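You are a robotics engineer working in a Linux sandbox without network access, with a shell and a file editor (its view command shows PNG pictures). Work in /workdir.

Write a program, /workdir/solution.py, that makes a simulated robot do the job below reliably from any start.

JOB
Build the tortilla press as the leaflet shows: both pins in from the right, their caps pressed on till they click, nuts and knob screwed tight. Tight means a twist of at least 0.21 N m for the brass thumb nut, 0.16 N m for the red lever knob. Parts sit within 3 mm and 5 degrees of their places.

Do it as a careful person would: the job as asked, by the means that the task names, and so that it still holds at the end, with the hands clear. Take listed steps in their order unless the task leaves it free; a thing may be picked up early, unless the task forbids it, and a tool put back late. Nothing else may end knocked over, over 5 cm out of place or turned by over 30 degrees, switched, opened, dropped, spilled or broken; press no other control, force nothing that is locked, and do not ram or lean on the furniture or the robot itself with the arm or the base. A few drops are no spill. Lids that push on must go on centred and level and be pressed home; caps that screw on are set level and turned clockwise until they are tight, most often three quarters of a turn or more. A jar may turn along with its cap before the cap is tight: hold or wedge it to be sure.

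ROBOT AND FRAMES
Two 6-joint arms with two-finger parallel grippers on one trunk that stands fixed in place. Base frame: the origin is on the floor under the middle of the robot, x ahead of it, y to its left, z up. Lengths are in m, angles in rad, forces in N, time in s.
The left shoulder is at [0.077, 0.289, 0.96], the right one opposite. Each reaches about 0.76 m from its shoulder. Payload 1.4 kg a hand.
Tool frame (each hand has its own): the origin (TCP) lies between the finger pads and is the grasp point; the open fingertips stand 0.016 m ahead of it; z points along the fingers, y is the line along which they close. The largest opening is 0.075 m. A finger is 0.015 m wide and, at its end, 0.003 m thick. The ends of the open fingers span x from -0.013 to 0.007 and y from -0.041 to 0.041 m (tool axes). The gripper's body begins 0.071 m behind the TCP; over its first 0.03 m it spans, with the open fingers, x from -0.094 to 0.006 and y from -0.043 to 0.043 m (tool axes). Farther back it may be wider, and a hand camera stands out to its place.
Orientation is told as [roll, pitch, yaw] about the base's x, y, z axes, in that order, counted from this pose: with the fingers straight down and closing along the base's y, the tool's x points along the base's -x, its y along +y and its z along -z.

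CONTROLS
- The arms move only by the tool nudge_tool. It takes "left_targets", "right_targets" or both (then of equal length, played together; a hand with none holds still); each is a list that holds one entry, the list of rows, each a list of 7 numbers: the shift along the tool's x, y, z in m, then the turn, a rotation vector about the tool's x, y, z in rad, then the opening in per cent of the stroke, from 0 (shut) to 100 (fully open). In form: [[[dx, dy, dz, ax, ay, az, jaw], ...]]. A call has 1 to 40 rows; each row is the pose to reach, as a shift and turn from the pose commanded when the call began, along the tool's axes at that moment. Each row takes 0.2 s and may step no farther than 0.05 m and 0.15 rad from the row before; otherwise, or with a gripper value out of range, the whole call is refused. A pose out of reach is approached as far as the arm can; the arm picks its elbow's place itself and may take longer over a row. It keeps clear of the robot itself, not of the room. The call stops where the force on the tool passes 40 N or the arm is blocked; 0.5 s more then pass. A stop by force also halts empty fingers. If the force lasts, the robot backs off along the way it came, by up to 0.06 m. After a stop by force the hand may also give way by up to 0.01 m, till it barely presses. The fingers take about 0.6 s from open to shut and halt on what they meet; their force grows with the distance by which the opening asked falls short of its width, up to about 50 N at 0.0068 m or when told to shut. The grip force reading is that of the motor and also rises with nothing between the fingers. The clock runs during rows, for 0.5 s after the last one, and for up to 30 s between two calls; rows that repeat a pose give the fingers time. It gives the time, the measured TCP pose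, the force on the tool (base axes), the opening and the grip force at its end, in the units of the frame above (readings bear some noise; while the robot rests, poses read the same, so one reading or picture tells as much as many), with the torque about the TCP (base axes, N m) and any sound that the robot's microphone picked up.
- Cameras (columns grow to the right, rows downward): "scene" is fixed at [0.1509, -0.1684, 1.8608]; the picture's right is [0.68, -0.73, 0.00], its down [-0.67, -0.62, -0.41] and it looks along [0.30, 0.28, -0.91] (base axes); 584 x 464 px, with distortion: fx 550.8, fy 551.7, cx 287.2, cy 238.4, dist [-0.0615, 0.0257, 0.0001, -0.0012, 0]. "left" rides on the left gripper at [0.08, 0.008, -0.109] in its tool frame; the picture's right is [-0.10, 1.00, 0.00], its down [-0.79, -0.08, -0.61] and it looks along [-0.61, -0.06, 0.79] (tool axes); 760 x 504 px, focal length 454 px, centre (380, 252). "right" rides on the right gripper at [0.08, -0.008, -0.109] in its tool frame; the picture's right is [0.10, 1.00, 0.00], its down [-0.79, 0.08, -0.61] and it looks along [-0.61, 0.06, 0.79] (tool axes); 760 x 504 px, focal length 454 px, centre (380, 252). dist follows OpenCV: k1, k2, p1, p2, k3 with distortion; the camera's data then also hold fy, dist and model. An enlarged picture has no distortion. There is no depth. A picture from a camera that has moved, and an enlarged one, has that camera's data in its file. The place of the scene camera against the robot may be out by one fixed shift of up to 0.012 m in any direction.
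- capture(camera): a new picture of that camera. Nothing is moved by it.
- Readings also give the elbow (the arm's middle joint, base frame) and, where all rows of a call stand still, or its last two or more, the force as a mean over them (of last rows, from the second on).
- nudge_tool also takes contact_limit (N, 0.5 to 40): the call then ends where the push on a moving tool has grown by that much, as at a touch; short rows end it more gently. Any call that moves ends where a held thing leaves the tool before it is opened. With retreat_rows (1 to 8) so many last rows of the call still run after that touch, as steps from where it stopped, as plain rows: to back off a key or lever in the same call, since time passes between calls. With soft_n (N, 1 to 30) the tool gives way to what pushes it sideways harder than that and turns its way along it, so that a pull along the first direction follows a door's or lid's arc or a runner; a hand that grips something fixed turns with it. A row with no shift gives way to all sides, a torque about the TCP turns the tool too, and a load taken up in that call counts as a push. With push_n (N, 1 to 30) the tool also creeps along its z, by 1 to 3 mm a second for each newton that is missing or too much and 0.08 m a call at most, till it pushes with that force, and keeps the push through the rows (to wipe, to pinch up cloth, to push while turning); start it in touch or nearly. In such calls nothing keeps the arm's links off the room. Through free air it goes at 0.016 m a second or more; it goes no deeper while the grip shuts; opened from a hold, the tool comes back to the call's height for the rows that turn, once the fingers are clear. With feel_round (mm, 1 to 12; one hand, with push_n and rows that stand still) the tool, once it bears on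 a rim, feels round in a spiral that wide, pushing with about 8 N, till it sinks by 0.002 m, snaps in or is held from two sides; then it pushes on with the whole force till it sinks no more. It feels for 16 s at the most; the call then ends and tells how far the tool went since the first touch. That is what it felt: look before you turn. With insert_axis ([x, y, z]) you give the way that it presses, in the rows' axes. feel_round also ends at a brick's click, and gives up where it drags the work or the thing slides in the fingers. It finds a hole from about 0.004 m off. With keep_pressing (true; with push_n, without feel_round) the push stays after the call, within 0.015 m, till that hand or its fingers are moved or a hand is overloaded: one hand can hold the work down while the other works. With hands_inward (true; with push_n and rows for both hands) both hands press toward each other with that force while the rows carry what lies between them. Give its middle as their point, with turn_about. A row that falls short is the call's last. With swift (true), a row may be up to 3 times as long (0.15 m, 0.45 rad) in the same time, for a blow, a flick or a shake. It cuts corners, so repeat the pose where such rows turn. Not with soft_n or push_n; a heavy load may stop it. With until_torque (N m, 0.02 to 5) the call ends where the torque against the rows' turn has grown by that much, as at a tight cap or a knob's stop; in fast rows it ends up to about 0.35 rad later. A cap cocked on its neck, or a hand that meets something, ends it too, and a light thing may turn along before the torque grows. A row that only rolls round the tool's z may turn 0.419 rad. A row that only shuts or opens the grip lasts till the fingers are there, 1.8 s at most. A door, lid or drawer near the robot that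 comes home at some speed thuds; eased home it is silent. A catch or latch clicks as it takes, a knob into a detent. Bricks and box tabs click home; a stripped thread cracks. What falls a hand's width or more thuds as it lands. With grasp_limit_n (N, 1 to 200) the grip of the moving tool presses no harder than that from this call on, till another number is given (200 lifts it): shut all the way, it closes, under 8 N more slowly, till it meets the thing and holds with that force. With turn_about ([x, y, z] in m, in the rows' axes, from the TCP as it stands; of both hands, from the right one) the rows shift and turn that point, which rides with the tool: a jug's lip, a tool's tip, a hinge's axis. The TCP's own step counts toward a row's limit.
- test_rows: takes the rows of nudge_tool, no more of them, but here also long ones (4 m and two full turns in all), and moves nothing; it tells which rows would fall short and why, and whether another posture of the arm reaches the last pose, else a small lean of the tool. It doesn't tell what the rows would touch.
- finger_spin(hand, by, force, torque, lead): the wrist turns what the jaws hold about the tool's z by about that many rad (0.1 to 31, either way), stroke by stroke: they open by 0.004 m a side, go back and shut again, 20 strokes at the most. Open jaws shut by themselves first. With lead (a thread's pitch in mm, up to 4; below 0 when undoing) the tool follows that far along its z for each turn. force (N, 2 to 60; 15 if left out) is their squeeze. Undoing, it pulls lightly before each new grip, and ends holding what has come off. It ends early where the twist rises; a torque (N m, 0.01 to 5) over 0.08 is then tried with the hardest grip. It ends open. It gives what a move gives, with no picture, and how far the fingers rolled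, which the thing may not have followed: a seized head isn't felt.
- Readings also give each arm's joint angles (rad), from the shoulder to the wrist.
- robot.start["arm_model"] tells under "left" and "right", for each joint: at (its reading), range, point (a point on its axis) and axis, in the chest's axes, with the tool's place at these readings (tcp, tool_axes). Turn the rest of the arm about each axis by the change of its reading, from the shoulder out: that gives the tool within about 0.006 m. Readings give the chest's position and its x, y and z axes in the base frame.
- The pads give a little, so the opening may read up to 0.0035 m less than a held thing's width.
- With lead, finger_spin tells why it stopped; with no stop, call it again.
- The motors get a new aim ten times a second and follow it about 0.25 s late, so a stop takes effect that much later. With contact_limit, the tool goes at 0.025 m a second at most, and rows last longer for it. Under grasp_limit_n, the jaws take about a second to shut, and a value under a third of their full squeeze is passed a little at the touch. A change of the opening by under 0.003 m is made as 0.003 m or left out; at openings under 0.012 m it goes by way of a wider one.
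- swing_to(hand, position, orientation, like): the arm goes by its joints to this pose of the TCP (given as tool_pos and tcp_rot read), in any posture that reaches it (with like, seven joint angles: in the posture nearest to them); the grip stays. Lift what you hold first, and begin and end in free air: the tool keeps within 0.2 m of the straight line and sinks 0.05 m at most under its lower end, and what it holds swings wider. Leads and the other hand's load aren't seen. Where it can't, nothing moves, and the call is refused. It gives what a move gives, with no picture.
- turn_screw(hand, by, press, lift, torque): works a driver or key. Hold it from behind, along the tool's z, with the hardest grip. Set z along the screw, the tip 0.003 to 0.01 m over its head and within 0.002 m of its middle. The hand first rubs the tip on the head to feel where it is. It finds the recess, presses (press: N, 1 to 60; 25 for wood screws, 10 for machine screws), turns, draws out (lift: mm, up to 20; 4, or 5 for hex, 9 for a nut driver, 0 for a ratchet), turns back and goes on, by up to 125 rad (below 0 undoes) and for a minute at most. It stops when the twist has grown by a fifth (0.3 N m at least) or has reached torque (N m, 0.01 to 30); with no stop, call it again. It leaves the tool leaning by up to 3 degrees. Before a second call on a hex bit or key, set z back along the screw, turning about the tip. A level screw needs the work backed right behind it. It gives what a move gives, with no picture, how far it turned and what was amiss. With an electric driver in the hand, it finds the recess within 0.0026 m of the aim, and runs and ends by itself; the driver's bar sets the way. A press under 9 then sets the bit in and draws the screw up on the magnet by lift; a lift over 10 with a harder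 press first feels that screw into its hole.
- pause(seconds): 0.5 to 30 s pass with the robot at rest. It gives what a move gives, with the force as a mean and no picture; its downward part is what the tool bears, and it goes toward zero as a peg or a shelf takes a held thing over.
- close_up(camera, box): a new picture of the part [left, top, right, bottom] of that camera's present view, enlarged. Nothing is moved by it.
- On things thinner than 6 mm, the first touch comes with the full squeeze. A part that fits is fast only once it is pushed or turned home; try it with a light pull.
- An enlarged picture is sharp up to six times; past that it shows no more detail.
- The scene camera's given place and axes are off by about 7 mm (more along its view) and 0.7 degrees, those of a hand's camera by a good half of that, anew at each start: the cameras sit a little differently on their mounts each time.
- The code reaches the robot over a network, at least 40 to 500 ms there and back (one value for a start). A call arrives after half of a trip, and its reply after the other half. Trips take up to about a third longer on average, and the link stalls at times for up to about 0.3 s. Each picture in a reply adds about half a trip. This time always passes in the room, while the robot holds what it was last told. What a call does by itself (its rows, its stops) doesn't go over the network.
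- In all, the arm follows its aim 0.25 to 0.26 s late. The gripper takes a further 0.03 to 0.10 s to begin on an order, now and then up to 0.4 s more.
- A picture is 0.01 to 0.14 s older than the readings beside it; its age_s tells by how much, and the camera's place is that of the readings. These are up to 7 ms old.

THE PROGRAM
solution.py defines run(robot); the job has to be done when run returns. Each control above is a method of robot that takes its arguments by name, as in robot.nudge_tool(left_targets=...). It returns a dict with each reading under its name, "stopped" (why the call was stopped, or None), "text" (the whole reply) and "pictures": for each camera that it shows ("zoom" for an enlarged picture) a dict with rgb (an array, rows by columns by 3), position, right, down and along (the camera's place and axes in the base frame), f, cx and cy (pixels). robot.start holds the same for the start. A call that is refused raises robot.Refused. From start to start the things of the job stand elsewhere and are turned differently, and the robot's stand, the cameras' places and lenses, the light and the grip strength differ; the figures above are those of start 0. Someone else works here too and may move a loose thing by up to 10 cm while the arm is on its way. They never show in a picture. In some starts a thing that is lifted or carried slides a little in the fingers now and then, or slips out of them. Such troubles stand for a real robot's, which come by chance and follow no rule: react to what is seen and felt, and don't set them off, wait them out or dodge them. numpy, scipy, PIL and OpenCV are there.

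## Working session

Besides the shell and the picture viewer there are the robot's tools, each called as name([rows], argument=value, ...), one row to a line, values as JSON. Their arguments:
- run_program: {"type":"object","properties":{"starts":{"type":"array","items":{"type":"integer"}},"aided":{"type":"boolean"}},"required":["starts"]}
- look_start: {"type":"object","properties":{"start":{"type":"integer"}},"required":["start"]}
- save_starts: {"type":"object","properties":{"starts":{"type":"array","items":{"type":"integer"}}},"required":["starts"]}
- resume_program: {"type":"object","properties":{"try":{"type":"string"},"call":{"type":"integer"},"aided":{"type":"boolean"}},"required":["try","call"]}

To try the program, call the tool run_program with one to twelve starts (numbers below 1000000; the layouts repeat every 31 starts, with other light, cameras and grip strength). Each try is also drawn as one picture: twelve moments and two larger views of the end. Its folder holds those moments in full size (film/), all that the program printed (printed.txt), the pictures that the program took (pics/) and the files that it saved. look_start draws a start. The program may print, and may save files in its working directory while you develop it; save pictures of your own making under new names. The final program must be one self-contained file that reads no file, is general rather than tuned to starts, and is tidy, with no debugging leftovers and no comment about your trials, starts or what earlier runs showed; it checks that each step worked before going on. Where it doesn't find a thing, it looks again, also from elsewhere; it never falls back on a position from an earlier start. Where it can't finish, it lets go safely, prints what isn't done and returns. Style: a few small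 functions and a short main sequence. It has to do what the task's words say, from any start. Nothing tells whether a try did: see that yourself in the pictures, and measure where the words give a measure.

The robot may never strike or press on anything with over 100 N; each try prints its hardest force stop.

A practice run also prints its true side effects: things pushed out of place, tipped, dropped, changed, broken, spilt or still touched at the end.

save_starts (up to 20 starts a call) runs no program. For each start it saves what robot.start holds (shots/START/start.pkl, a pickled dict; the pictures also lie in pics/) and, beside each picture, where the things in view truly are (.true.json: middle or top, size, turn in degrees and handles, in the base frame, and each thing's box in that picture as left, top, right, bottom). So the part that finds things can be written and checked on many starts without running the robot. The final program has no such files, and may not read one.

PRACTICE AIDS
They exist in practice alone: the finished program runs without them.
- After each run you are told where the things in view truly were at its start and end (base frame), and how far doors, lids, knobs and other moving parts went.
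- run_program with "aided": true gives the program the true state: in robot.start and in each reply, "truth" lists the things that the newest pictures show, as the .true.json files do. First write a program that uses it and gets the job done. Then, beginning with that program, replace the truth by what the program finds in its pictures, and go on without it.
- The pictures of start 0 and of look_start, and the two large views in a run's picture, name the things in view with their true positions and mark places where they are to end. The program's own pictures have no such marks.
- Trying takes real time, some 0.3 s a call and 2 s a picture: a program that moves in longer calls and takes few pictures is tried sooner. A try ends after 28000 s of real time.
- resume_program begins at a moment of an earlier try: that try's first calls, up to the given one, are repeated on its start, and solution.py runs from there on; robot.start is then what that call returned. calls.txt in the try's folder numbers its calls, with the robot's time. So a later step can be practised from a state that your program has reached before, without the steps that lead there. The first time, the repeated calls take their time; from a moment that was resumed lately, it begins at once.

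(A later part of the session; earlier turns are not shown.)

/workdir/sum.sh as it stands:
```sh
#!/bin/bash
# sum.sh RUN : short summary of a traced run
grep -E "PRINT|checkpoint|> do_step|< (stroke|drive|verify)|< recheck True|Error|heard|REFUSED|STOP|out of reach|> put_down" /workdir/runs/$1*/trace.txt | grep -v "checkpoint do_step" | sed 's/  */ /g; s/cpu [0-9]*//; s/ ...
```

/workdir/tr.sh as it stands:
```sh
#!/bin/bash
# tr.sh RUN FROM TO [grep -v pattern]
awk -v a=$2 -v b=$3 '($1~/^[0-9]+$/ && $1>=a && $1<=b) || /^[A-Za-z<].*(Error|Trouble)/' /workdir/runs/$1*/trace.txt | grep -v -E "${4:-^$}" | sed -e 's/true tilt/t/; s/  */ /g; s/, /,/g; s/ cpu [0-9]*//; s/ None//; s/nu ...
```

```bash
cd /workdir && W=130 ./tr.sh 033_start16 815 852 'see [lr] (base|plate|long|first|block|fork)|park|> stroke' | cut -c1-130; W=130 ./tr.sh 033_start16 925 939 'see [lr] (base|plate|long|first|block|fork)|park|> stroke';  W=130 ./tr.sh 033_start16 985 998 'see [lr] (base|plate|long|first|block|fork)|park|> stroke'
```

```text
 815 1981.0 . r 5 w43.0 g0.1 F[0.3,0.3,-0.4] T[0.03,-0.05,-0.05] 
 815 1981.0 < place_part offset [-0.0 -0.3 0.8] turn [-0.0 0.2 0.6]
 815 1981.0 > regrasp seat of second nut [left,right]
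 815 1981.0 > make_room second nut []
 815 1981.0 < make_room [[[station(right)],]]
 815 1981.0 > take_hold right second nut
 816 1992.0 . l 31 w43.2 g0.0 F[-0.47,-0.53,-0.89] T[0.02,-0.01,0.0] 
 817 1997.3 . r 23 w43.0 g0.1 F[0.06,0.43,0.31] T[-0.03,0.04,0.01] 
 818 1997.3 see r second nut n104 sh0.79 m0.68 [ 0.1 0.8 -0.4] [-0.1 0.1 -0.0] 
 819 1998.7 . r 3 w43.0 g0.0 F[-0.3,0.3,-0.1] T[0.04,-0.03,0.01] 
 820 1999.7 . r 2 w43.0 g0.1 F[0.0,-0.3,0.0] T[0.0,-0.01,0.02] 
 821 2000.7 . r 2 w43.0 g0.1 F[1.3,0.7,0.2] T[-0.01,-0.02,0.02] 
 821 2000.7 settled 1.2
 822 2000.7 see r second nut n103 sh0.78 m0.66 [0.1 0.4 0.1] [-0.1 0.1 -0.0] 
 823 2001.9 . r 2 w43.0 g0.0 F[0.1,0.0,0.3] T[-0.01,0.0,0.04] 
 824 2002.8 . r 2 w43.0 g0.1 F[-1.7,0.1,0.4] T[-0.03,-0.02,-0.02] 
 824 2002.8 settled 0.5
 825 2004.2 . r 4 w26.5 g55.7 F[-1.15,-0.5,0.33] T[0.17,-0.22,-0.06] 
 825 2004.2 < regrasp right offset [-0.1 0.1 7.0] turn [ 0.0 0.3 -0.0]
 825 2004.2 > tighten right seat of second nut 0 [0] 0.25
 826 2012.9 . r 40 w26.5 g56.2 F[0.1,-0.7,-0.4] T[0.0,-0.12,0.01] 
 827 2017.5 . r 20 w26.5 g56.1 F[3.01,0.14,0.13] T[-0.05,0.0,0.06] 
 827 2017.5 < stroke 0.04599 offset [0.0 0.0 6.6] turn [0.0 0.0 0.0]
 828 2017.5 see r second nut n47 sh0.79 m0.63 [0.2 0.1 0.4] [0.0 0.0 0.0] 
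 829 2026.4 . r 40 w35.5 g0.1 F[-1.6,0.0,0.7] T[0.02,-0.02,-0.02] 
 830 2027.6 . r 3 w35.5 g0.0 F[-2.5,-0.2,0.1] T[0.0,0.03,-0.03] 
 831 2028.9 . r 4 w26.7 g56.4 F[2.26,0.6,1.02] T[-0.02,0.06,0.03] 
 832 2037.6 . r 40 w26.7 g56.4 F[-4.7,-7.3,10.4] T[0.04,-0.17,0.04] 
 833 2043.5 . r 27 w26.7 g56.3 F[-2.16,-1.43,6.19] T[0.15,0.09,-0.01] 
 833 2043.5 < stroke 0.004325 offset [-0.0 0.0 6.6] turn [0.0 0.0 0.0]
 834 2043.5 see r second nut n47 sh0.79 m0.60 [ 0.1 0.0 -0.5] [-0.0 0.0 0.0] 
 835 2052.5 . r 40 w35.7 g0.1 F[-2.9,-0.6,0.1] T[0.02,0.0,-0.01] 
 836 2053.6 . r 3 w35.7 g0.1 F[-1.3,-0.6,0.5] T[0.05,0.0,-0.02] 
 837 2055.0 . r 4 w26.5 g55.8 F[3.34,1.03,1.94] T[-0.13,0.14,0.02] 
 838 2063.6 . r 40 w26.2 g55.9 F[-3.2,-4.7,9.1] T[0.0,0.02,0.04] 
 839 2069.6 . r 27 w26.0 g55.7 F[-3.53,-2.41,5.11] T[0.3,0.02,-0.02] 
 839 2069.6 < stroke 0.01663 offset [-0.0 0.0 5.7] turn [-0.0 -0.0 0.0]
 840 2069.6 see r second nut n45 sh0.78 m0.59 [ 0.1 -0.0 0.1] [-0.0 0.0 -0.0] 
 841 2078.5 . r 40 w36.0 g0.1 F[-1.7,0.4,0.4] T[-0.01,0.0,-0.05] 
 842 2079.7 . r 3 w36.0 g0.0 F[0.9,-0.6,-1.3] T[0.05,0.02,-0.02] 
 843 2081.1 . r 4 w25.0 g55.3 F[-2.41,-0.02,0.01] T[0.11,-0.09,-0.05] 
 844 2089.9 . r 40 w25.0 g56.5 F[-4.2,-4.4,5.0] T[-0.03,-0.39,0.0] 
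 845 2095.8 . r 27 w25.0 g56.2 F[-6.59,-2.1,6.62] T[0.0,-0.23,-0.01] 
 845 2095.8 < stroke 0.008875 offset [-0.0 0.0 5.3] turn [ 0.0 0.0 -0.0]
 846 2095.8 see r second nut n43 sh0.78 m0.60 [ 0.1 0.0 -0.0] [-0.0 0.0 0.0] 
 847 2104.8 . r 40 w35.0 g0.1 F[-2.0,0.5,0.0] T[0.03,0.0,0.01] 
 848 2105.9 . r 3 w35.0 g0.0 F[-1.6,-0.7,0.3] T[0.01,-0.01,-0.01] 
 849 2107.3 . r 4 w25.3 g55.4 F[-0.35,0.29,0.74] T[0.02,-0.01,-0.01] 
 850 2115.9 . r 40 w25.0 g55.8 F[-8.7,-9.8,15.4] T[-0.16,-0.17,0.06] 
 851 2121.9 . r 27 w25.0 g55.5 F[-10.85,-2.79,12.2] T[0.08,-0.07,-0.02] 
 851 2121.9 < stroke TROUBLE the fingers have lost the second nut
 851 2121.9 < tighten TROUBLE the fingers have lost the second nut
 851 2121.9 < screw_on TROUBLE the fingers have lost the second nut
 851 2121.9 PRINT second nut: the fingers have lost the second nut 
 851 2121.9 == checkpoint trouble
 851 2121.9 > free_hands seat of second nut
 851 2121.9 > let_go right base
 852 2122.8 . r 2 w25.0 g56.4 F[-5.7,-0.5,4.1] T[0.08,-0.11,0.02] 
 925 2398.1 . r 12 w27.0 g55.8 F[-1.86,-4.07,7.78] T[-0.09,-0.12,-0.01] 
 925 2398.1 < stroke -0.01112 offset [0.0 0.0 1.5] turn [-0.0 0.0 0.0]
 926 2400.9 . r 11 w27.0 g55.8 F[-5.13,-5.59,9.3] T[-0.01,-0.23,-0.03] 
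 926 2400.9 < stroke -0.03604 offset [0.0 0.0 1.5] turn [-0.0 0.0 0.0]
 927 2403.6 . r 10 w27.0 g56.3 F[-7.09,-6.08,9.81] T[0.11,-0.1,0.02] 
 927 2403.6 < stroke 0.03134 offset [0.0 0.0 1.4] turn [-0.0 0.0 0.0]
 928 2406.2 . r 10 w27.0 g56.4 F[-5.73,-4.21,7.41] T[0.15,-0.08,0.02] 
 928 2406.2 < stroke 0.0561 offset [0.0 0.0 1.4] turn [-0.0 0.0 0.0]
 929 2409.1 . r 11 w26.7 g56.0 F[-7.42,-4.37,8.95] T[0.35,-0.1,0.0] 
 929 2409.1 < stroke 0.02802 offset [0.0 0.0 1.3] turn [-0.0 0.0 0.0]
 930 2409.1 see r second nut n46 sh0.77 m0.56 [-0.1 -0.2 0.1] [-0.0 0.0 -0.0] 
 931 2418.0 . r 40 w35.7 g0.0 F[1.5,0.8,-0.4] T[0.02,0.03,0.0] 
 932 2419.3 . r 4 w25.0 g56.2 F[1.52,0.62,1.71] T[0.04,-0.05,-0.03] 
 933 2423.5 . r 18 w25.0 g55.8 F[1.35,-1.9,3.0] T[0.16,-0.07,-0.01] 
 933 2423.5 < stroke -0.001371 offset [-0.0 0.0 1.3] turn [-0.0 -0.0 0.0]
 934 2427.3 . r 16 w25.0 g56.0 F[-0.84,-3.05,4.28] T[0.07,-0.12,0.02] 
 934 2427.3 < stroke 0.000374 offset [-0.0 0.0 1.3] turn [-0.0 -0.0 0.0]
 935 2430.8 . r 14 w25.0 g56.4 F[-1.68,-4.58,5.08] T[0.06,-0.17,0.04] 
 935 2430.8 < stroke 0.03597 offset [-0.0 0.0 1.2] turn [-0.0 -0.0 0.0]
 936 2433.8 . r 12 w25.0 g55.9 F[-3.79,-6.1,8.22] T[0.04,-0.36,0.03] 
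 936 2433.8 < stroke 0.03277 offset [-0.0 0.0 1.2] turn [-0.0 -0.0 0.0]
 937 2436.7 . r 11 w25.0 g56.6 F[-3.77,-5.23,10.09] T[-0.16,0.09,0.02] 
 937 2436.7 < stroke 0.02582 offset [0.0 0.0 1.1] turn [-0.0 -0.0 0.0]
 938 2439.3 . r 10 w25.0 g55.9 F[-9.16,-7.15,11.99] T[0.09,-0.19,0.03] 
 938 2439.3 < stroke TROUBLE the fingers have lost the second nut
 938 2439.3 < tighten TROUBLE the fingers have lost the second nut
 938 2439.3 < screw_on TROUBLE the fingers have lost the second nut
 938 2439.3 PRINT second nut: the fingers have lost the second nut 
 938 2439.3 == checkpoint trouble
 938 2439.3 > free_hands seat of second nut
 938 2439.3 > let_go right base
 939 2440.3 . r 2 w25.0 g56.1 F[-5.1,-3.8,3.5] T[0.06,-0.33,-0.05] 
 985 2583.4 . r 12 w27.0 g55.7 F[-0.19,-2.64,4.99] T[0.04,-0.09,0.06] 
 985 2583.4 < stroke 0.06012 offset [ 0.0 -0.0 0.5] turn [ 0.0 -0.0 0.0]
 986 2586.0 . r 10 w27.0 g56.2 F[-1.5,-2.43,6.0] T[0.02,-0.06,0.01] 
 986 2586.0 < stroke 0.01579 offset [0.0 0.0 0.4] turn [ 0.0 -0.0 0.0]
 987 2588.7 . r 10 w27.0 g56.1 F[-4.0,-4.58,10.35] T[0.11,-0.04,0.06] 
 987 2588.7 < stroke 0.06795 offset [ 0.0 -0.0 0.4] turn [ 0.0 -0.0 0.0]
 988 2591.1 . r 9 w27.0 g55.8 F[-2.0,-1.66,3.41] T[0.08,0.0,0.04] 
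 988 2591.1 < stroke 0.0453 offset [ 0.0 -0.0 0.3] turn [ 0.0 -0.0 0.0]
 989 2593.7 . r 10 w27.0 g56.3 F[-3.22,-1.97,6.14] T[-0.12,0.0,0.02] 
 989 2593.7 < stroke 0.02753 offset [ 0.0 -0.0 0.3] turn [ 0.0 -0.0 0.0]
 990 2596.5 . r 11 w26.7 g56.5 F[-1.9,-1.16,3.25] T[-0.01,-0.03,0.05] 
 990 2596.5 < stroke 0.05768 offset [ 0.0 -0.0 0.2] turn [ 0.0 -0.0 0.0]
 991 2596.5 see r second nut n73 sh0.79 m0.55 [-0.1 -0.0 -0.0] [-0.0 0.0 -0.0] 
 992 2605.2 . r 39 w35.7 g0.1 F[-2.4,-1.0,0.3] T[0.0,0.0,-0.01] 
 993 2606.6 . r 4 w26.7 g55.5 F[2.7,1.12,1.7] T[-0.16,0.08,-0.01] 
 994 2610.4 . r 16 w26.7 g56.0 F[1.88,-1.32,5.96] T[-0.02,-0.01,0.03] 
 994 2610.4 < stroke 0.03336 offset [-0.0 -0.0 0.2] turn [-0.0 0.0 0.0]
 995 2614.0 . r 15 w26.7 g55.9 F[1.28,-3.23,6.07] T[0.07,-0.09,-0.03] 
 995 2614.0 < stroke -0.01604 offset [-0.0 0.0 0.1] turn [-0.0 0.0 0.0]
 996 2617.2 . r 13 w26.7 g55.8 F[-0.63,-5.44,9.66] T[0.05,-0.02,0.02] 
 996 2617.2 < stroke 0.01863 offset [-0.0 0.0 0.1] turn [-0.0 0.0 0.0]
 997 2620.5 . r 12 w26.7 g55.7 F[-1.28,-3.53,7.15] T[0.0,-0.12,0.05] 
 997 2620.5 < stroke 0.04796 offset [-0.0 -0.0 0.0] turn [-0.0 0.0 0.0]
 998 2623.1 . r 10 w26.7 g56.0 F[-6.53,-7.38,13.21] T[-0.03,-0.21,0.0] 
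 998 2623.1 < stroke TROUBLE the fingers have lost the second nut
 998 2623.1 < tighten TROUBLE the fingers have lost the second nut
 998 2623.1 < screw_on TROUBLE the fingers have lost the second nut
 998 2623.1 PRINT second nut: the fingers have lost the second nut 
 998 2623.1 == checkpoint trouble
 998 2623.1 > free_hands seat of second nut
 998 2623.1 > let_go right base
```

```bash
cd /workdir && W=400 ./sum.sh 033_start26 | cut -c1-330 | tail -45
```

```text
 327 856.9 < recheck True 
 330 868.5 < recheck True 
 333 879.2 < recheck True 
 361 974.6 > put_down station(right)
 445 1141.5 < drive True [-1.0 -0.4 1.1] turn [0.0 -0.6 1.0] 
 457 1155.1 . nudge r 2 w17.9 g57.2 F[-1.7, -14.4, -0.1] T[-0.21, -0.04, -0.06] heard: snap
 481 1205.3 < verify [-0.0 0.1 -0.0] turn [0.0 -0.1 0.0] 
 481 1205.3 > do_step block
 520 1282.2 < drive True [-0.4 0.0 0.6] turn [-0.3 0.3 -0.1] 
 529 1306.7 < verify [-0.6 -0.8 0.5] turn [0.1 -0.0 -0.0] 
 529 1306.7 > do_step fork
 567 1377.4 < drive True [0.7 -0.6 -0.2] turn [-0.0 -0.1 -0.0] 
 576 1398.4 < verify [0.2 -0.6 0.3] turn [0.1 -0.1 -0.0] 
 576 1398.4 > do_step first nut
 612 1490.3 < drive True [-0.6 0.1 0.7] turn [-0.2 -0.0 -0.2] 
0.00 0.00 0.03 0.00 0.08 0.05 0.05 0.04 0.02 0.06 0.03 0.02 0.03 0.03 0.01 0.02 0.08 0.08 0.03 0.03 0.06 0.08 0.03 0.02 0.04 0.00 0.00 0.06 0.05 0.03 0.05 0.04 0.00 0.03 0.07 0.03 -0.00 0.01 0.03 0.03 0.07 0.06 0.07 -0.01 0.04 0.01 0.02 0.08 0.01 0.06 0.06 0.03 0.03 -0.02 0.01 0.03 0.08 0.05 0.03 -0.03 -0.02 0.04 0.01 0.01 0.04 
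 806 2049.9 < verify [-0.5 -0.1 -0.6] turn [0.0 -0.1 0.0] 
 806 2049.9 > do_step second nut
 840 2133.3 < drive True [-0.5 0.3 0.7] turn [-0.0 0.1 -0.2] 
0.02 0.00 0.06 0.02 -0.01 0.06 0.04 0.03 0.07 0.06 0.08 -0.04 0.06 -0.01 0.03 0.00 0.01 0.00 0.04 0.03 0.05 0.04 -0.00 0.03 -0.03 0.03 0.03 -0.01 0.08 0.05 -0.01 -0.00 0.04 0.02 0.04 0.03 0.01 -0.02 -0.01 0.00 -0.00 -0.01 -0.04 0.03 0.01 0.02 0.02 -0.05 -0.01 -0.00 -0.03 0.04 -0.04 0.03 -0.05 0.02 -0.03 0.01 0.03 0.03 0.01 -0.02
2186 4859.2 PRINT second nut: there is no room to turn the second nut 
2186 4859.2 == checkpoint trouble
0.00 0.01 0.00 0.02 0.03 -0.02 0.08 0.04 0.08 0.04 0.07 0.04 0.03 0.03 0.03 0.03 0.06 0.07 0.07 0.04 0.06 0.06 0.03 -0.03 0.08 -0.00 0.05 0.01 0.01 0.03 0.01 -0.00 0.01 0.03 0.02 0.04 0.05 0.04 0.08 0.09 0.00 0.00 0.07 0.00 0.04 0.03 0.16 0.10 0.16 0.03 -0.02 0.11 0.40 0.33 0.42 
2297 5214.8 < verify [-0.1 0.3 0.1] turn [-0.0 -0.0 -0.0] 
2297 5214.8 > do_step lever
2341 5295.2 < drive True [0.6 0.6 1.2] turn [-0.2 -0.2 -0.2] 
2350 5318.3 < verify [0.7 0.2 0.4] turn [-0.1 -0.2 -0.1] 
2350 5318.3 > do_step short pin
2396 5403.9 < drive True [0.1 -0.3 -0.2] turn [-0.1 -0.2 0.2] 
2405 5428.3 < verify [0.6 -1.0 0.2] turn [-0.3 -0.1 -0.0] 
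2405 5428.3 > do_step second cap
2408 5442.8 < recheck True 
2427 5478.1 > put_down station(right)
2491 5598.7 < drive True [0.0 -0.7 2.2] turn [0.1 0.1 -0.2] 
2498 5606.4 < drive True [0.4 -0.4 0.8] turn [0.0 0.6 -0.1] 
2515 5626.1 . nudge r 2 w17.6 g57.0 F[1.2, -19.0, -2.5] T[-0.12, 0.03, 0.02] heard: snap
2543 5675.2 < verify [-0.0 -0.4 -0.2] turn [0.1 0.0 -0.0] 
2543 5675.2 > do_step knob
2557 5717.0 > put_down station(right)
2603 5810.0 < drive True [0.9 0.8 0.7] turn [0.2 -0.0 -0.0] 
0.03 0.04 0.12 0.04 0.04 0.06 0.05 0.03 0.03 0.03 0.06 0.04 0.02 0.03 0.08 0.01 0.08 0.06 0.07 0.06 0.04 0.07 0.06 0.04 0.06 0.01 0.05 0.07 0.06 0.05 0.03 0.03 0.05 0.09 0.08 0.01 0.01 0.07 0.04 0.05 0.03 0.01 0.05 0.04 0.04 0.05 0.06 0.08 0.05 0.03 0.06 0.04 0.09 0.20 0.22 0.32 0.25 0.27 0.32 0.46 0.42 
2801 6484.4 < verify [-0.1 0.2 0.5] turn [0.0 -0.1 0.0] 
2802 6492.9 == checkpoint end
2802 6492.9 PRINT calls 2802 time 6492.9 Type: None
2802 6492.9 == checkpoint trouble
```

```bash
cd /workdir && W=130 ./tr.sh 033_start26 843 925 'see [lr] (base|plate|long|first|block|fork)|park|> stroke' | cut -c1-110 | head -100; W=130 ./tr.sh 033_start26 2178 2200 'park|> stroke' | head -50
```

```text
 843 2136.6 . r 4 w43.1 g0.1 F[-0.12,0.05,-0.75] T[0.03,-0.02,0.02] 
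 844 2138.3 . r 5 w43.1 g0.0 F[1.1,0.4,-0.2] T[-0.03,0.0,-0.03] 
 844 2138.3 < place_part offset [-0.5 1.6 1.3] turn [0.3 0.0 0.2]
 844 2138.3 > regrasp seat of second nut [left,right]
 844 2138.3 > make_room second nut []
 844 2138.3 < make_room [[[station(right)],]]
 844 2138.3 > take_hold right second nut
 845 2150.6 . l 39 w43.4 g0.0 F[-0.11,-0.8,-0.51] T[-0.01,0.02,0.0] 
 846 2154.8 . r 17 w43.1 g0.1 F[0.11,0.17,0.39] T[-0.02,0.0,-0.01] 
 847 2154.8 see r second nut n63 sh0.76 m0.67 [ 0.3 -0.6 -0.7] [0.3 0.4 0.0] 
 848 2156.8 . r 3 w43.1 g0.1 F[0.6,0.2,-0.5] T[0.03,0.01,-0.01] 
 849 2157.9 . r 2 w43.1 g0.1 F[-0.1,-0.1,-0.2] T[0.0,-0.01,0.04] 
 849 2157.9 settled 0.7
 850 2157.9 see r second nut n62 sh0.79 m0.73 [ 0.3 -0.6 -0.2] [-0.3 -0.1 0.0] 
 851 2159.6 . r 2 w43.1 g0.0 F[0.3,1.2,0.5] T[0.03,0.02,0.01] 
 852 2160.8 . r 2 w43.1 g0.1 F[-0.6,-0.3,0.4] T[0.01,0.01,0.01] 
 852 2160.8 settled 1.0
 853 2162.3 . r 4 w26.9 g57.3 F[-1.36,-0.79,2.7] T[-0.06,0.0,0.03] 
 853 2162.3 < regrasp right offset [-0.2 1.2 7.0] turn [0.3 0.2 0.0]
 853 2162.3 > tighten right seat of second nut 0 [0] 0.25
 854 2171.3 . r 40 w26.6 g56.6 F[-6.1,-3.9,6.5] T[0.11,0.11,0.02] 
 855 2176.5 . r 22 w26.6 g56.8 F[-3.0,-2.03,5.61] T[-0.02,0.05,0.01] 
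 855 2176.5 < stroke 0.02302 offset [-0.0 0.0 6.6] turn [ 0.0 -0.0 -0.0]
 856 2176.5 see r second nut n48 sh0.79 m0.55 [-0.0 0.0 0.1] [0.0 0.0 0.0] 
 857 2185.9 . r 40 w35.8 g0.1 F[-1.3,-1.6,0.7] T[0.01,0.0,-0.01] 
 858 2187.9 . r 6 w35.8 g0.0 F[-2.3,-0.9,0.0] T[-0.01,-0.03,0.01] 
 859 2189.5 . r 4 w26.9 g57.1 F[0.36,1.57,-0.05] T[0.06,-0.09,-0.05] 
 860 2198.3 . r 40 w26.9 g56.7 F[-9.1,-9.1,11.7] T[0.05,-0.09,0.02] 
 861 2204.8 . r 29 w26.9 g56.7 F[-2.79,-1.52,3.86] T[-0.14,-0.07,0.0] 
 861 2204.8 < stroke 0.002365 offset [0.0 0.0 6.3] turn [ 0.0 -0.0 0.0]
 862 2204.8 see r second nut n49 sh0.78 m0.53 [-0.0 0.1 -0.0] [-0.0 -0.0 -0.0] 
 863 2214.2 . r 40 w35.8 g0.0 F[-2.0,0.1,0.0] T[-0.02,-0.02,0.01] 
 864 2215.7 . r 4 w35.8 g0.0 F[-2.0,0.4,-0.3] T[0.0,0.01,-0.02] 
 865 2217.3 . r 4 w25.2 g56.9 F[0.75,0.46,0.8] T[0.04,-0.04,-0.03] 
 866 2226.1 . r 40 w25.2 g57.7 F[-4.3,-4.4,6.4] T[-0.11,0.06,0.06] 
 867 2232.6 . r 29 w25.2 g56.9 F[-3.69,-2.54,5.05] T[0.1,0.07,0.04] 
 867 2232.6 < stroke 0.06171 offset [-0.0 0.0 5.8] turn [-0.0 -0.0 0.0]
 868 2232.6 see r second nut n45 sh0.77 m0.49 [ 0.0 0.1 -0.0] [ 0.0 0.0 -0.0] 
 869 2242.0 . r 40 w35.0 g0.0 F[-1.5,-0.6,0.4] T[0.03,-0.05,0.0] 
 870 2243.6 . r 4 w35.0 g0.0 F[-2.1,-0.1,-0.5] T[-0.02,-0.01,-0.03] 
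 871 2245.1 . r 4 w26.3 g56.8 F[0.52,1.06,-0.12] T[0.0,0.11,0.0] 
 872 2253.9 . r 40 w25.2 g57.3 F[-6.1,-6.4,8.6] T[0.03,-0.03,0.03] 
 873 2260.9 . r 31 w25.2 g56.9 F[-2.66,-2.1,5.04] T[0.06,0.08,0.01] 
 873 2260.9 < stroke 0.02269 offset [ 0.0 -0.0 5.4] turn [ 0.0 -0.0 0.0]
 874 2260.9 see r second nut n46 sh0.79 m0.55 [-0.0 0.1 -0.1] [ 0.0 0.0 -0.0] 
 875 2271.1 . r 40 w35.0 g0.2 F[-1.5,-0.3,1.6] T[-0.01,-0.01,0.02] 
 876 2273.0 . r 6 w35.0 g0.1 F[-1.6,-0.6,0.9] T[0.01,-0.02,-0.01] 
 877 2274.6 . r 4 w26.3 g57.4 F[-0.84,1.04,0.82] T[-0.06,0.05,-0.01] 
 878 2283.4 . r 40 w25.2 g57.5 F[-0.7,-0.7,1.9] T[0.0,0.0,0.1] 
 879 2290.4 . r 31 w25.2 g57.2 F[-2.13,-1.6,4.76] T[0.0,0.15,-0.02] 
 879 2290.4 < stroke -0.005484 offset [ 0.0 -0.0 4.8] turn [0.0 0.0 0.0]
 880 2290.4 see r second nut n44 sh0.78 m0.48 [-0.0 0.1 0.0] [ 0.0 0.0 -0.0] 
 881 2300.2 . r 40 w35.3 g0.1 F[-2.1,-0.6,0.5] T[0.05,0.01,0.0] 
 882 2302.2 . r 6 w35.3 g0.0 F[-2.3,0.5,0.6] T[-0.01,-0.02,-0.01] 
 883 2303.7 . r 4 w26.3 g57.0 F[-2.45,1.54,-0.32] T[-0.04,-0.11,0.0] 
 884 2312.6 . r 40 w25.2 g57.7 F[-2.5,-2.5,4.3] T[0.04,-0.04,0.07] 
 885 2319.5 . r 31 w25.2 g56.3 F[-1.72,-1.83,2.12] T[0.08,-0.27,0.04] 
 885 2319.5 < stroke 0.05906 offset [0.0 0.0 4.4] turn [-0.0 -0.0 -0.0]
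 886 2319.5 see r second nut n45 sh0.77 m0.55 [0.0 0.1 0.0] [ 0.0 -0.0 -0.0] 
 887 2329.0 . r 40 w35.3 g0.1 F[-2.7,-0.7,0.7] T[-0.02,-0.02,-0.05] 
 888 2331.0 . r 6 w35.3 g0.1 F[-1.6,-0.6,1.0] T[0.03,0.0,-0.01] 
 889 2332.5 . r 4 w25.2 g57.0 F[1.38,1.43,0.34] T[-0.04,-0.05,0.0] 
 890 2341.4 . r 40 w24.9 g57.2 F[-9.1,-9.6,12.6] T[-0.09,0.11,0.02] 
 891 2348.3 . r 31 w24.9 g57.0 F[-6.02,-2.29,7.22] T[0.17,0.08,0.02] 
 891 2348.3 < stroke 0.0447 offset [0.0 0.0 4.0] turn [-0.0 0.0 -0.0]
 892 2348.3 see r second nut n46 sh0.77 m0.54 [-0.0 0.2 -0.1] [ 0.1 -0.0 -0.0] 
 893 2357.7 . r 40 w35.0 g0.1 F[0.4,0.1,0.8] T[0.0,0.0,-0.01] 
 894 2359.6 . r 6 w35.0 g0.1 F[-1.4,-0.4,1.0] T[0.0,-0.01,0.03] 
 895 2361.2 . r 4 w26.3 g56.8 F[-1.24,0.56,-0.13] T[0.05,-0.05,0.02] 
 896 2370.3 . r 40 w25.2 g57.3 F[-12.0,-10.6,11.9] T[0.16,-0.23,0.06] 
 897 2377.3 . r 31 w25.2 g57.5 F[-4.9,0.53,6.02] T[0.01,-0.1,0.04] 
 897 2377.3 < stroke 0.03322 offset [ 0.0 -0.0 3.4] turn [ 0.0 -0.0 -0.0]
 898 2377.3 see r second nut n44 sh0.77 m0.52 [-0.0 0.1 0.0] [ 0.0 -0.0 -0.0] 
 899 2387.5 . r 40 w35.0 g0.0 F[-1.2,-0.6,0.0] T[-0.01,-0.02,0.0] 
 900 2389.5 . r 6 w35.0 g0.1 F[-2.6,-0.7,0.7] T[0.03,0.0,-0.02] 
 901 2391.0 . r 4 w25.2 g56.7 F[-0.8,0.53,-0.1] T[0.03,-0.02,0.05] 
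 902 2399.8 . r 40 w25.2 g57.2 F[-12.9,-12.3,16.3] T[-0.03,0.06,0.07] 
 903 2406.9 . r 31 w25.2 g57.6 F[-5.91,-2.64,6.01] T[0.17,0.11,0.04] 
 903 2406.9 < stroke 0.07143 offset [ 0.0 -0.0 3.0] turn [-0.0 0.0 0.0]
 904 2406.9 see r second nut n44 sh0.76 m0.57 [-0.0 0.1 -0.0] [ 0.1 0.0 -0.0] 
 905 2417.7 . r 40 w35.0 g0.1 F[-2.8,-0.5,1.2] T[-0.02,0.03,0.01] 
 906 2419.7 . r 6 w35.0 g0.0 F[-1.1,-0.4,0.0] T[-0.03,-0.01,0.0] 
 907 2421.2 . r 4 w26.3 g57.0 F[-2.02,-0.09,0.5] T[-0.02,-0.04,0.0] 
 908 2430.1 . r 40 w25.2 g56.9 F[-8.4,-6.1,7.2] T[0.1,-0.18,0.05] 
 909 2436.6 . r 29 w25.2 g56.9 F[-4.63,-2.11,5.86] T[0.07,0.11,0.03] 
 909 2436.6 < stroke 0.05637 offset [0.0 0.0 2.6] turn [-0.0 -0.0 -0.0]
 910 2436.6 see r second nut n45 sh0.75 m0.54 [-0.0 0.1 -0.0] [ 0.0 0.0 -0.0] 
 911 2447.3 . r 40 w35.0 g0.0 F[-1.0,0.3,-0.3] T[-0.02,-0.02,-0.03] 
 912 2448.8 . r 4 w35.0 g0.1 F[-1.6,-0.4,0.1] T[-0.03,0.03,0.01] 
 913 2450.4 . r 4 w26.6 g57.0 F[-1.48,0.87,0.06] T[-0.01,-0.02,-0.02] 
 914 2457.4 . r 31 w26.6 g56.9 F[-1.67,-5.67,6.24] T[0.03,-0.2,0.08] 
 914 2457.4 < stroke 0.07711 offset [0.0 0.0 2.5] turn [-0.0 -0.0 -0.0]
 915 2457.4 see r second nut n48 sh0.78 m0.63 [ 0.1 -0.1 -0.1] [ 0.0 -0.0 0.0] 
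 916 2462.9 . r 21 w35.6 g0.0 F[-1.7,-0.9,0.7] T[0.02,0.0,0.01] 
 917 2464.5 . r 4 w26.9 g56.9 F[-1.46,0.35,0.18] T[-0.04,-0.01,0.02] 
 918 2468.6 . r 17 w26.9 g57.3 F[0.12,-0.86,2.4] T[0.12,-0.18,-0.04] 
 918 2468.6 < stroke -0.04116 offset [ 0.0 -0.0 2.3] turn [ 0.0 0.0 -0.0]
 919 2468.6 see r second nut n48 sh0.78 m0.67 [0.0 0.0 0.1] [0.0 0.0 0.0] 
 920 2471.5 . r 8 w35.8 g0.0 F[-1.3,-0.5,-0.5] T[-0.01,0.0,-0.03] 
 921 2473.1 . r 4 w26.9 g56.4 F[0.13,0.04,-0.04] T[-0.01,-0.03,0.02] 
2178 4844.3 . r 11 w25.2 g57.2 F[1.5,1.42,-0.01] T[0.14,-0.04,-0.01] 
2178 4844.3 < stroke 0.003185 offset [-0.0 0.0 1.5] turn [-0.0 -0.0 -0.0]
2179 4844.3 see r base n61 sh0.78 m0.70 [0.2 0.1 0.4] [ 0.0 -0.0 0.1] 
2179 4844.3 see r plate n78 sh0.80 m0.73 [ 0.1 -0.3 0.2] [ 0.0 -0.0 0.1] 
2179 4844.3 see r block n37 sh0.77 m0.66 [-0.9 1.6 -0.0] [ 0.1 -0.0 -0.5] 
2179 4844.3 see r fork n190 sh0.77 m0.69 [ 0.0 -0.3 0.1] [0.0 0.0 0.0] 
2179 4844.3 see r second nut n46 sh0.78 m0.64 [0.0 0.2 0.0] [0.0 0.0 0.0] 
2180 4847.3 . r 8 w35.3 g0.1 F[-1.5,-0.4,0.4] T[-0.03,-0.03,-0.02] 
2181 4848.9 . r 4 w25.8 g56.8 F[-0.19,2.34,0.05] T[-0.03,0.0,-0.03] 
2182 4851.8 . r 11 w25.2 g56.8 F[1.31,0.84,0.55] T[0.18,0.0,-0.02] 
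2182 4851.8 < stroke -0.01289 offset [ 0.0 -0.0 1.5] turn [ 0.0 -0.0 0.0]
2183 4851.8 see r base n62 sh0.77 m0.64 [-0.3 0.3 0.2] [ 0.0 0.0 -0.0] 
2183 4851.8 see r plate n80 sh0.79 m0.72 [ 0.4 -0.4 -0.1] [-0.1 -0.0 -0.3] 
2183 4851.8 see r block n38 sh0.78 m0.67 [ 0.3 -0.5 0.2] [-0.1 0.0 0.2] 
2183 4851.8 see r fork n190 sh0.75 m0.69 [-0.1 -0.4 0.1] [-0.0 0.0 0.1] 
2183 4851.8 see r second nut n46 sh0.78 m0.63 [ 0.0 0.2 -0.1] [0.0 0.0 0.0] 
2184 4854.7 . r 8 w35.3 g0.0 F[-1.5,-0.4,0.4] T[-0.01,-0.01,-0.03] 
2185 4856.3 . r 4 w25.8 g57.0 F[1.75,2.3,0.18] T[-0.06,-0.03,-0.07] 
2186 4859.2 . r 11 w25.2 g57.5 F[0.1,-1.5,2.97] T[0.23,-0.22,-0.06] 
2186 4859.2 < stroke -0.05716 offset [-0.0 0.0 1.5] turn [-0.0 0.0 0.0]
2186 4859.2 < tighten TROUBLE there is no room to turn the second nut
2186 4859.2 < screw_on TROUBLE there is no room to turn the second nut
2186 4859.2 PRINT second nut: there is no room to turn the second nut 
2186 4859.2 == checkpoint trouble
2186 4859.2 > free_hands seat of second nut
2186 4859.2 > let_go right base
2187 4860.5 . r 2 w25.2 g57.3 F[0.0,1.6,-3.0] T[0.1,0.01,-0.07] 
2188 4862.0 . r 4 w43.1 g0.1 F[-0.06,0.78,-1.3] T[0.02,-0.02,-0.03] 
2189 4863.8 . r 5 w43.1 g0.2 F[-0.3,0.0,-0.9] T[-0.03,0.0,0.02] 
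2189 4863.8 < free_hands offset [-0.0 0.0 1.5] turn [-0.0 0.0 0.0]
2189 4863.8 > locate base
2189 4863.8 > inspect base
2190 4872.1 . r 37 w43.1 g0.2 F[0.37,-0.27,-0.34] T[0.02,-0.03,0.03] 
2191 4877.6 . l 21 w43.4 g0.0 F[-1.09,0.19,-0.42] T[0.06,-0.04,-0.02] 
2192 4877.6 see l base n372 sh0.77 m0.61 [-1.3 -0.5 -0.7] [ 0.4 -0.4 0.5] 
2193 4883.9 . l 22 w43.4 g0.0 F[1.08,-0.85,0.01] T[-0.03,0.04,-0.04] 
2194 4883.9 see l base n440 sh0.74 m0.59 [1.9 1.5 0.9] [-0.1 0.1 0.2] 
2194 4883.9 < inspect True
2194 4883.9 > locate second nut
2194 4883.9 > inspect second nut
2195 4887.8 . l 11 w43.4 g0.1 F[-1.06,0.77,-0.08] T[-0.03,0.01,-0.01] 
2196 4887.8 see l base n384 sh0.74 m0.63 [3.0 1.0 1.4] [ 0.3 -0.3 -0.2] 
2196 4887.8 see l second nut n104 sh0.75 m0.67 [-0.1 0.7 0.3] [-0.1 -0.0 -0.0] 
2197 4894.1 . l 21 w43.4 g0.1 F[-0.16,-0.01,0.66] T[0.04,0.01,0.02] 
2198 4894.1 see l base n103 sh0.80 m0.73 [ 0.8 -0.5 -0.1] [-0.0 -0.2 -0.2] 
2198 4894.1 see l second nut n92 sh0.79 m0.70 [ 0.6 -0.0 -0.2] [0.0 0.0 0.0] 
2198 4894.1 < inspect True
2198 4894.1 > screw_on seat of second nut
2198 4894.1 > regrasp seat of second nut [left,right]
2198 4894.1 > make_room second nut []
```

```bash
cd /workdir && W=140 ./tr.sh 033_start23 66 100 'park|> inspect|< inspect' | grep -v ' \. l 2 w39' | head -70;  W=140 ./tr.sh 033_start23 715 760 'see [lr] (base|plate|long|first|block|fork)|park|> stroke' | head -70
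```

```text
 66 186.1 . r 8 w75.0 g0.0 F[-1.16,0.36,-0.37] T[-0.01,-0.05,0.0] 
 67 186.1 see r base n133 sh0.73 m0.51 [ 2.1 0.1 -1.5] [ 0.4 -0.1 -0.2] 
 67 186.1 see r plate n263 sh0.76 m0.57 [-0.5 -1.0 -1.6] [-0.2 -0.2 0.0] 
 67 186.1 < watch [base,plate] offset [ 0.3 -1.2 29.0] turn [-0.2 0.2 -0.2]
 71 190.8 settled 0.8
 71 190.8 < align offset [-0.5 -0.4 30.1] turn [-0.1 0.3 -0.1]
 75 195.0 settled 0.3
 75 195.0 > drive left seat of plate
 86 206.6 < drive True offset [-0.1 0.4 0.5] turn [ 0.1 -0.1 0.2]
 87 206.6 see l plate n356 sh0.77 m0.64 [ 0.4 0.1 -0.3] [ 0.1 0.2 -0.0] 
 87 206.6 < peck offset [-0.0 0.5 0.1] turn [0.2 0.1 0.1]
 87 206.6 > let_go left base
 89 209.5 . l 4 w55.9 g0.1 F[0.81,-0.77,-0.39] T[-0.01,-0.01,-0.02] 
 90 211.2 . l 5 w55.9 g0.0 F[0.5,-0.5,-1.2] T[-0.03,-0.03,-0.05] 
 90 211.2 < place_part offset [-2.2 -0.1 -0.2] turn [0.1 0.4 0.2]
 90 211.2 > verify seat of plate
 91 216.5 . r 23 w75.0 g0.1 F[0.21,0.4,-0.63] T[0.02,-0.01,0.0] 
 92 221.2 . l 16 w55.9 g0.0 F[0.4,-0.16,-0.18] T[0.03,-0.01,-0.02] 
 93 221.2 see l base n395 sh0.79 m0.69 [-1.3 -0.1 0.1] [-0.1 0.2 -0.1] 
 93 221.2 see l plate n704 sh0.76 m0.66 [-0.0 0.5 -0.7] [-0.4 -0.0 0.2] 
 94 229.8 . l 32 w55.9 g0.0 F[1.12,-0.01,0.13] T[0.03,0.01,-0.01] 
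 95 229.8 see l base n541 sh0.76 m0.52 [-0.2 -1.2 1.3] [-0.2 0.1 0.1] 
 95 229.8 see l plate n637 sh0.75 m0.60 [ 0.2 0.3 -0.3] [ 0.2 -0.0 0.0] 
 95 229.8 < verify TROUBLE the plate is not home
 95 229.8 PRINT plate: the plate is not home 
 95 229.8 == checkpoint trouble
 95 229.8 > free_hands seat of plate
 95 229.8 < free_hands offset [-2.3 0.7 -0.5] turn [-0.1 0.3 0.4]
 95 229.8 > locate base
 96 234.5 . l 13 w55.9 g0.2 F[1.12,-0.22,-0.44] T[0.01,-0.02,-0.03] 
 97 234.5 see l base n544 sh0.76 m0.62 [-1.1 -1.1 0.4] [-0.3 0.2 -0.1] 
 98 242.2 . l 28 w55.9 g0.0 F[-0.12,0.73,-0.23] T[0.0,0.02,0.02] 
 99 242.2 see l base n580 sh0.76 m0.62 [1.0 0.8 0.0] [0.1 0.2 0.1] 
 99 242.2 > locate plate
 100 246.2 . l 10 w55.9 g0.2 F[-0.04,-0.34,-0.25] T[0.01,-0.03,0.03] 
 715 1697.9 . l 35 w43.3 g0.1 F[0.52,-0.03,0.39] T[0.02,-0.02,-0.03] 
 717 1708.2 . l 40 w43.3 g0.0 F[0.1,-0.4,0.8] T[0.04,0.0,-0.01] 
 718 1709.2 . l 2 w43.3 g0.0 F[-0.24,0.08,0.7] T[0.03,0.01,-0.03] 
 719 1709.2 < inspect True
 719 1709.2 < verify offset [ 0.1 0.1 -0.5] turn [ 0.0 -0.0 0.0]
 719 1709.2 < do_step offset [ 0.1 0.1 -0.5] turn [ 0.0 -0.0 0.0]
 719 1709.2 == checkpoint do_step
 719 1709.2 > do_step seat of second nut
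 719 1709.2 > screw_on seat of second nut
 719 1709.2 > place_part seat of second nut
 719 1709.2 > fetch second nut
 719 1709.2 > locate second nut
 719 1709.2 > inspect second nut
 720 1717.6 . l 36 w43.3 g0.1 F[0.14,0.24,0.18] T[0.02,0.01,-0.03] 
 721 1723.4 . r 21 w74.8 g0.0 F[-0.08,0.03,0.42] T[0.02,0.01,-0.02] 
 722 1723.4 > recheck right second nut
 722 1723.4 < recheck False
 722 1723.4 see r second nut n133 sh0.61 m0.35 [ 5.3 -2.6 0.8] [-8.1 1.5 -0.0] 
 723 1731.1 . r 22 w74.8 g0.0 F[-0.04,-0.23,0.33] T[0.05,0.01,0.01] 
 724 1731.1 > recheck right second nut
 724 1731.1 < recheck False
 724 1731.1 see r second nut n128 sh0.48 m0.36 [-2.1 -1.0 3.4] [-0.3 -0.2 0.0] 
 724 1731.1 < inspect True
 724 1731.1 < locate
 724 1731.1 > make_room second nut [,,]
 724 1731.1 > plan_fetch second nut [station(left),station(right)]
 724 1731.1 < plan_fetch []
 724 1731.1 > plan_fetch second nut [station(left),station(right)] lever short pin knob second cap
 724 1731.1 < plan_fetch []
 724 1731.1 < make_room TROUBLE no grasp brings the second nut to its place
 724 1731.1 < fetch TROUBLE no grasp brings the second nut to its place
 724 1731.1 < place_part TROUBLE no grasp brings the second nut to its place
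 724 1731.1 < screw_on TROUBLE no grasp brings the second nut to its place
 724 1731.1 PRINT second nut: no grasp brings the second nut to its place 
 724 1731.1 == checkpoint trouble
 724 1731.1 > free_hands seat of second nut
 724 1731.1 < free_hands offset [104.5 143.4 -22.8] turn [168.2 -0.6 9.4]
 724 1731.1 > locate base
 724 1731.1 > inspect base
 725 1768.3 . r 32 w74.8 g0.0 F[-0.17,0.47,-0.67] T[-0.01,0.03,-0.01] 
 726 1774.1 . l 22 w43.3 g0.0 F[0.03,-0.01,0.06] T[0.0,-0.04,0.0] 
 728 1781.0 . l 25 w43.3 g0.1 F[0.32,-0.35,-0.08] T[-0.02,0.02,0.01] 
 729 1781.0 < inspect True
 729 1781.0 > locate second nut
 729 1781.0 > inspect second nut
 730 1789.5 . l 37 w43.3 g0.0 F[0.21,-0.09,-0.51] T[0.0,-0.01,0.02] 
 731 1795.9 . r 23 w74.8 g0.1 F[0.06,-0.27,0.56] T[-0.01,-0.04,0.0] 
 732 1795.9 > recheck right second nut
 732 1795.9 < recheck False
 732 1795.9 NOT r second nut n135 sh0.64 m0.28 [ 0.4 -0.1 0.5] [-0.2 1.4 0.0] 
 733 1805.0 . r 29 w74.8 g0.0 F[-1.25,0.27,-0.05] T[-0.02,0.01,-0.03] 
 734 1805.0 > recheck right second nut
 734 1805.0 < recheck True
 734 1805.0 see r second nut n128 sh0.67 m0.52 [ 7.2 -3.0 3.4] [ -1.6 -17.2 -0.0] 
 735 1813.8 . r 32 w74.8 g0.1 F[0.94,0.31,0.04] T[0.04,0.03,0.03] 
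 736 1813.8 > recheck right second nut
 736 1813.8 < recheck False
 736 1813.8 see r second nut n103 sh0.74 m0.67 [ 4.7 -2.1 2.5] [-2.5 -4.2 -0.0] 
 736 1813.8 < inspect True
 736 1813.8 < locate
 736 1813.8 > screw_on seat of second nut
 736 1813.8 > place_part seat of second nut
 736 1813.8 > fetch second nut
 736 1813.8 > locate second nut
 736 1813.8 > inspect second nut
 737 1821.2 . r 25 w74.8 g0.1 F[-0.48,-0.23,0.36] T[0.01,-0.01,-0.05] 
 738 1821.2 > recheck right second nut
 738 1821.2 < recheck False
 738 1821.2 see r second nut n111 sh0.75 m0.65 [1.2 0.5 1.9] [-2.1 -2.9 0.0] 
 739 1829.5 . r 27 w74.8 g0.1 F[-0.7,-0.61,-0.27] T[-0.04,-0.03,0.03] 
```

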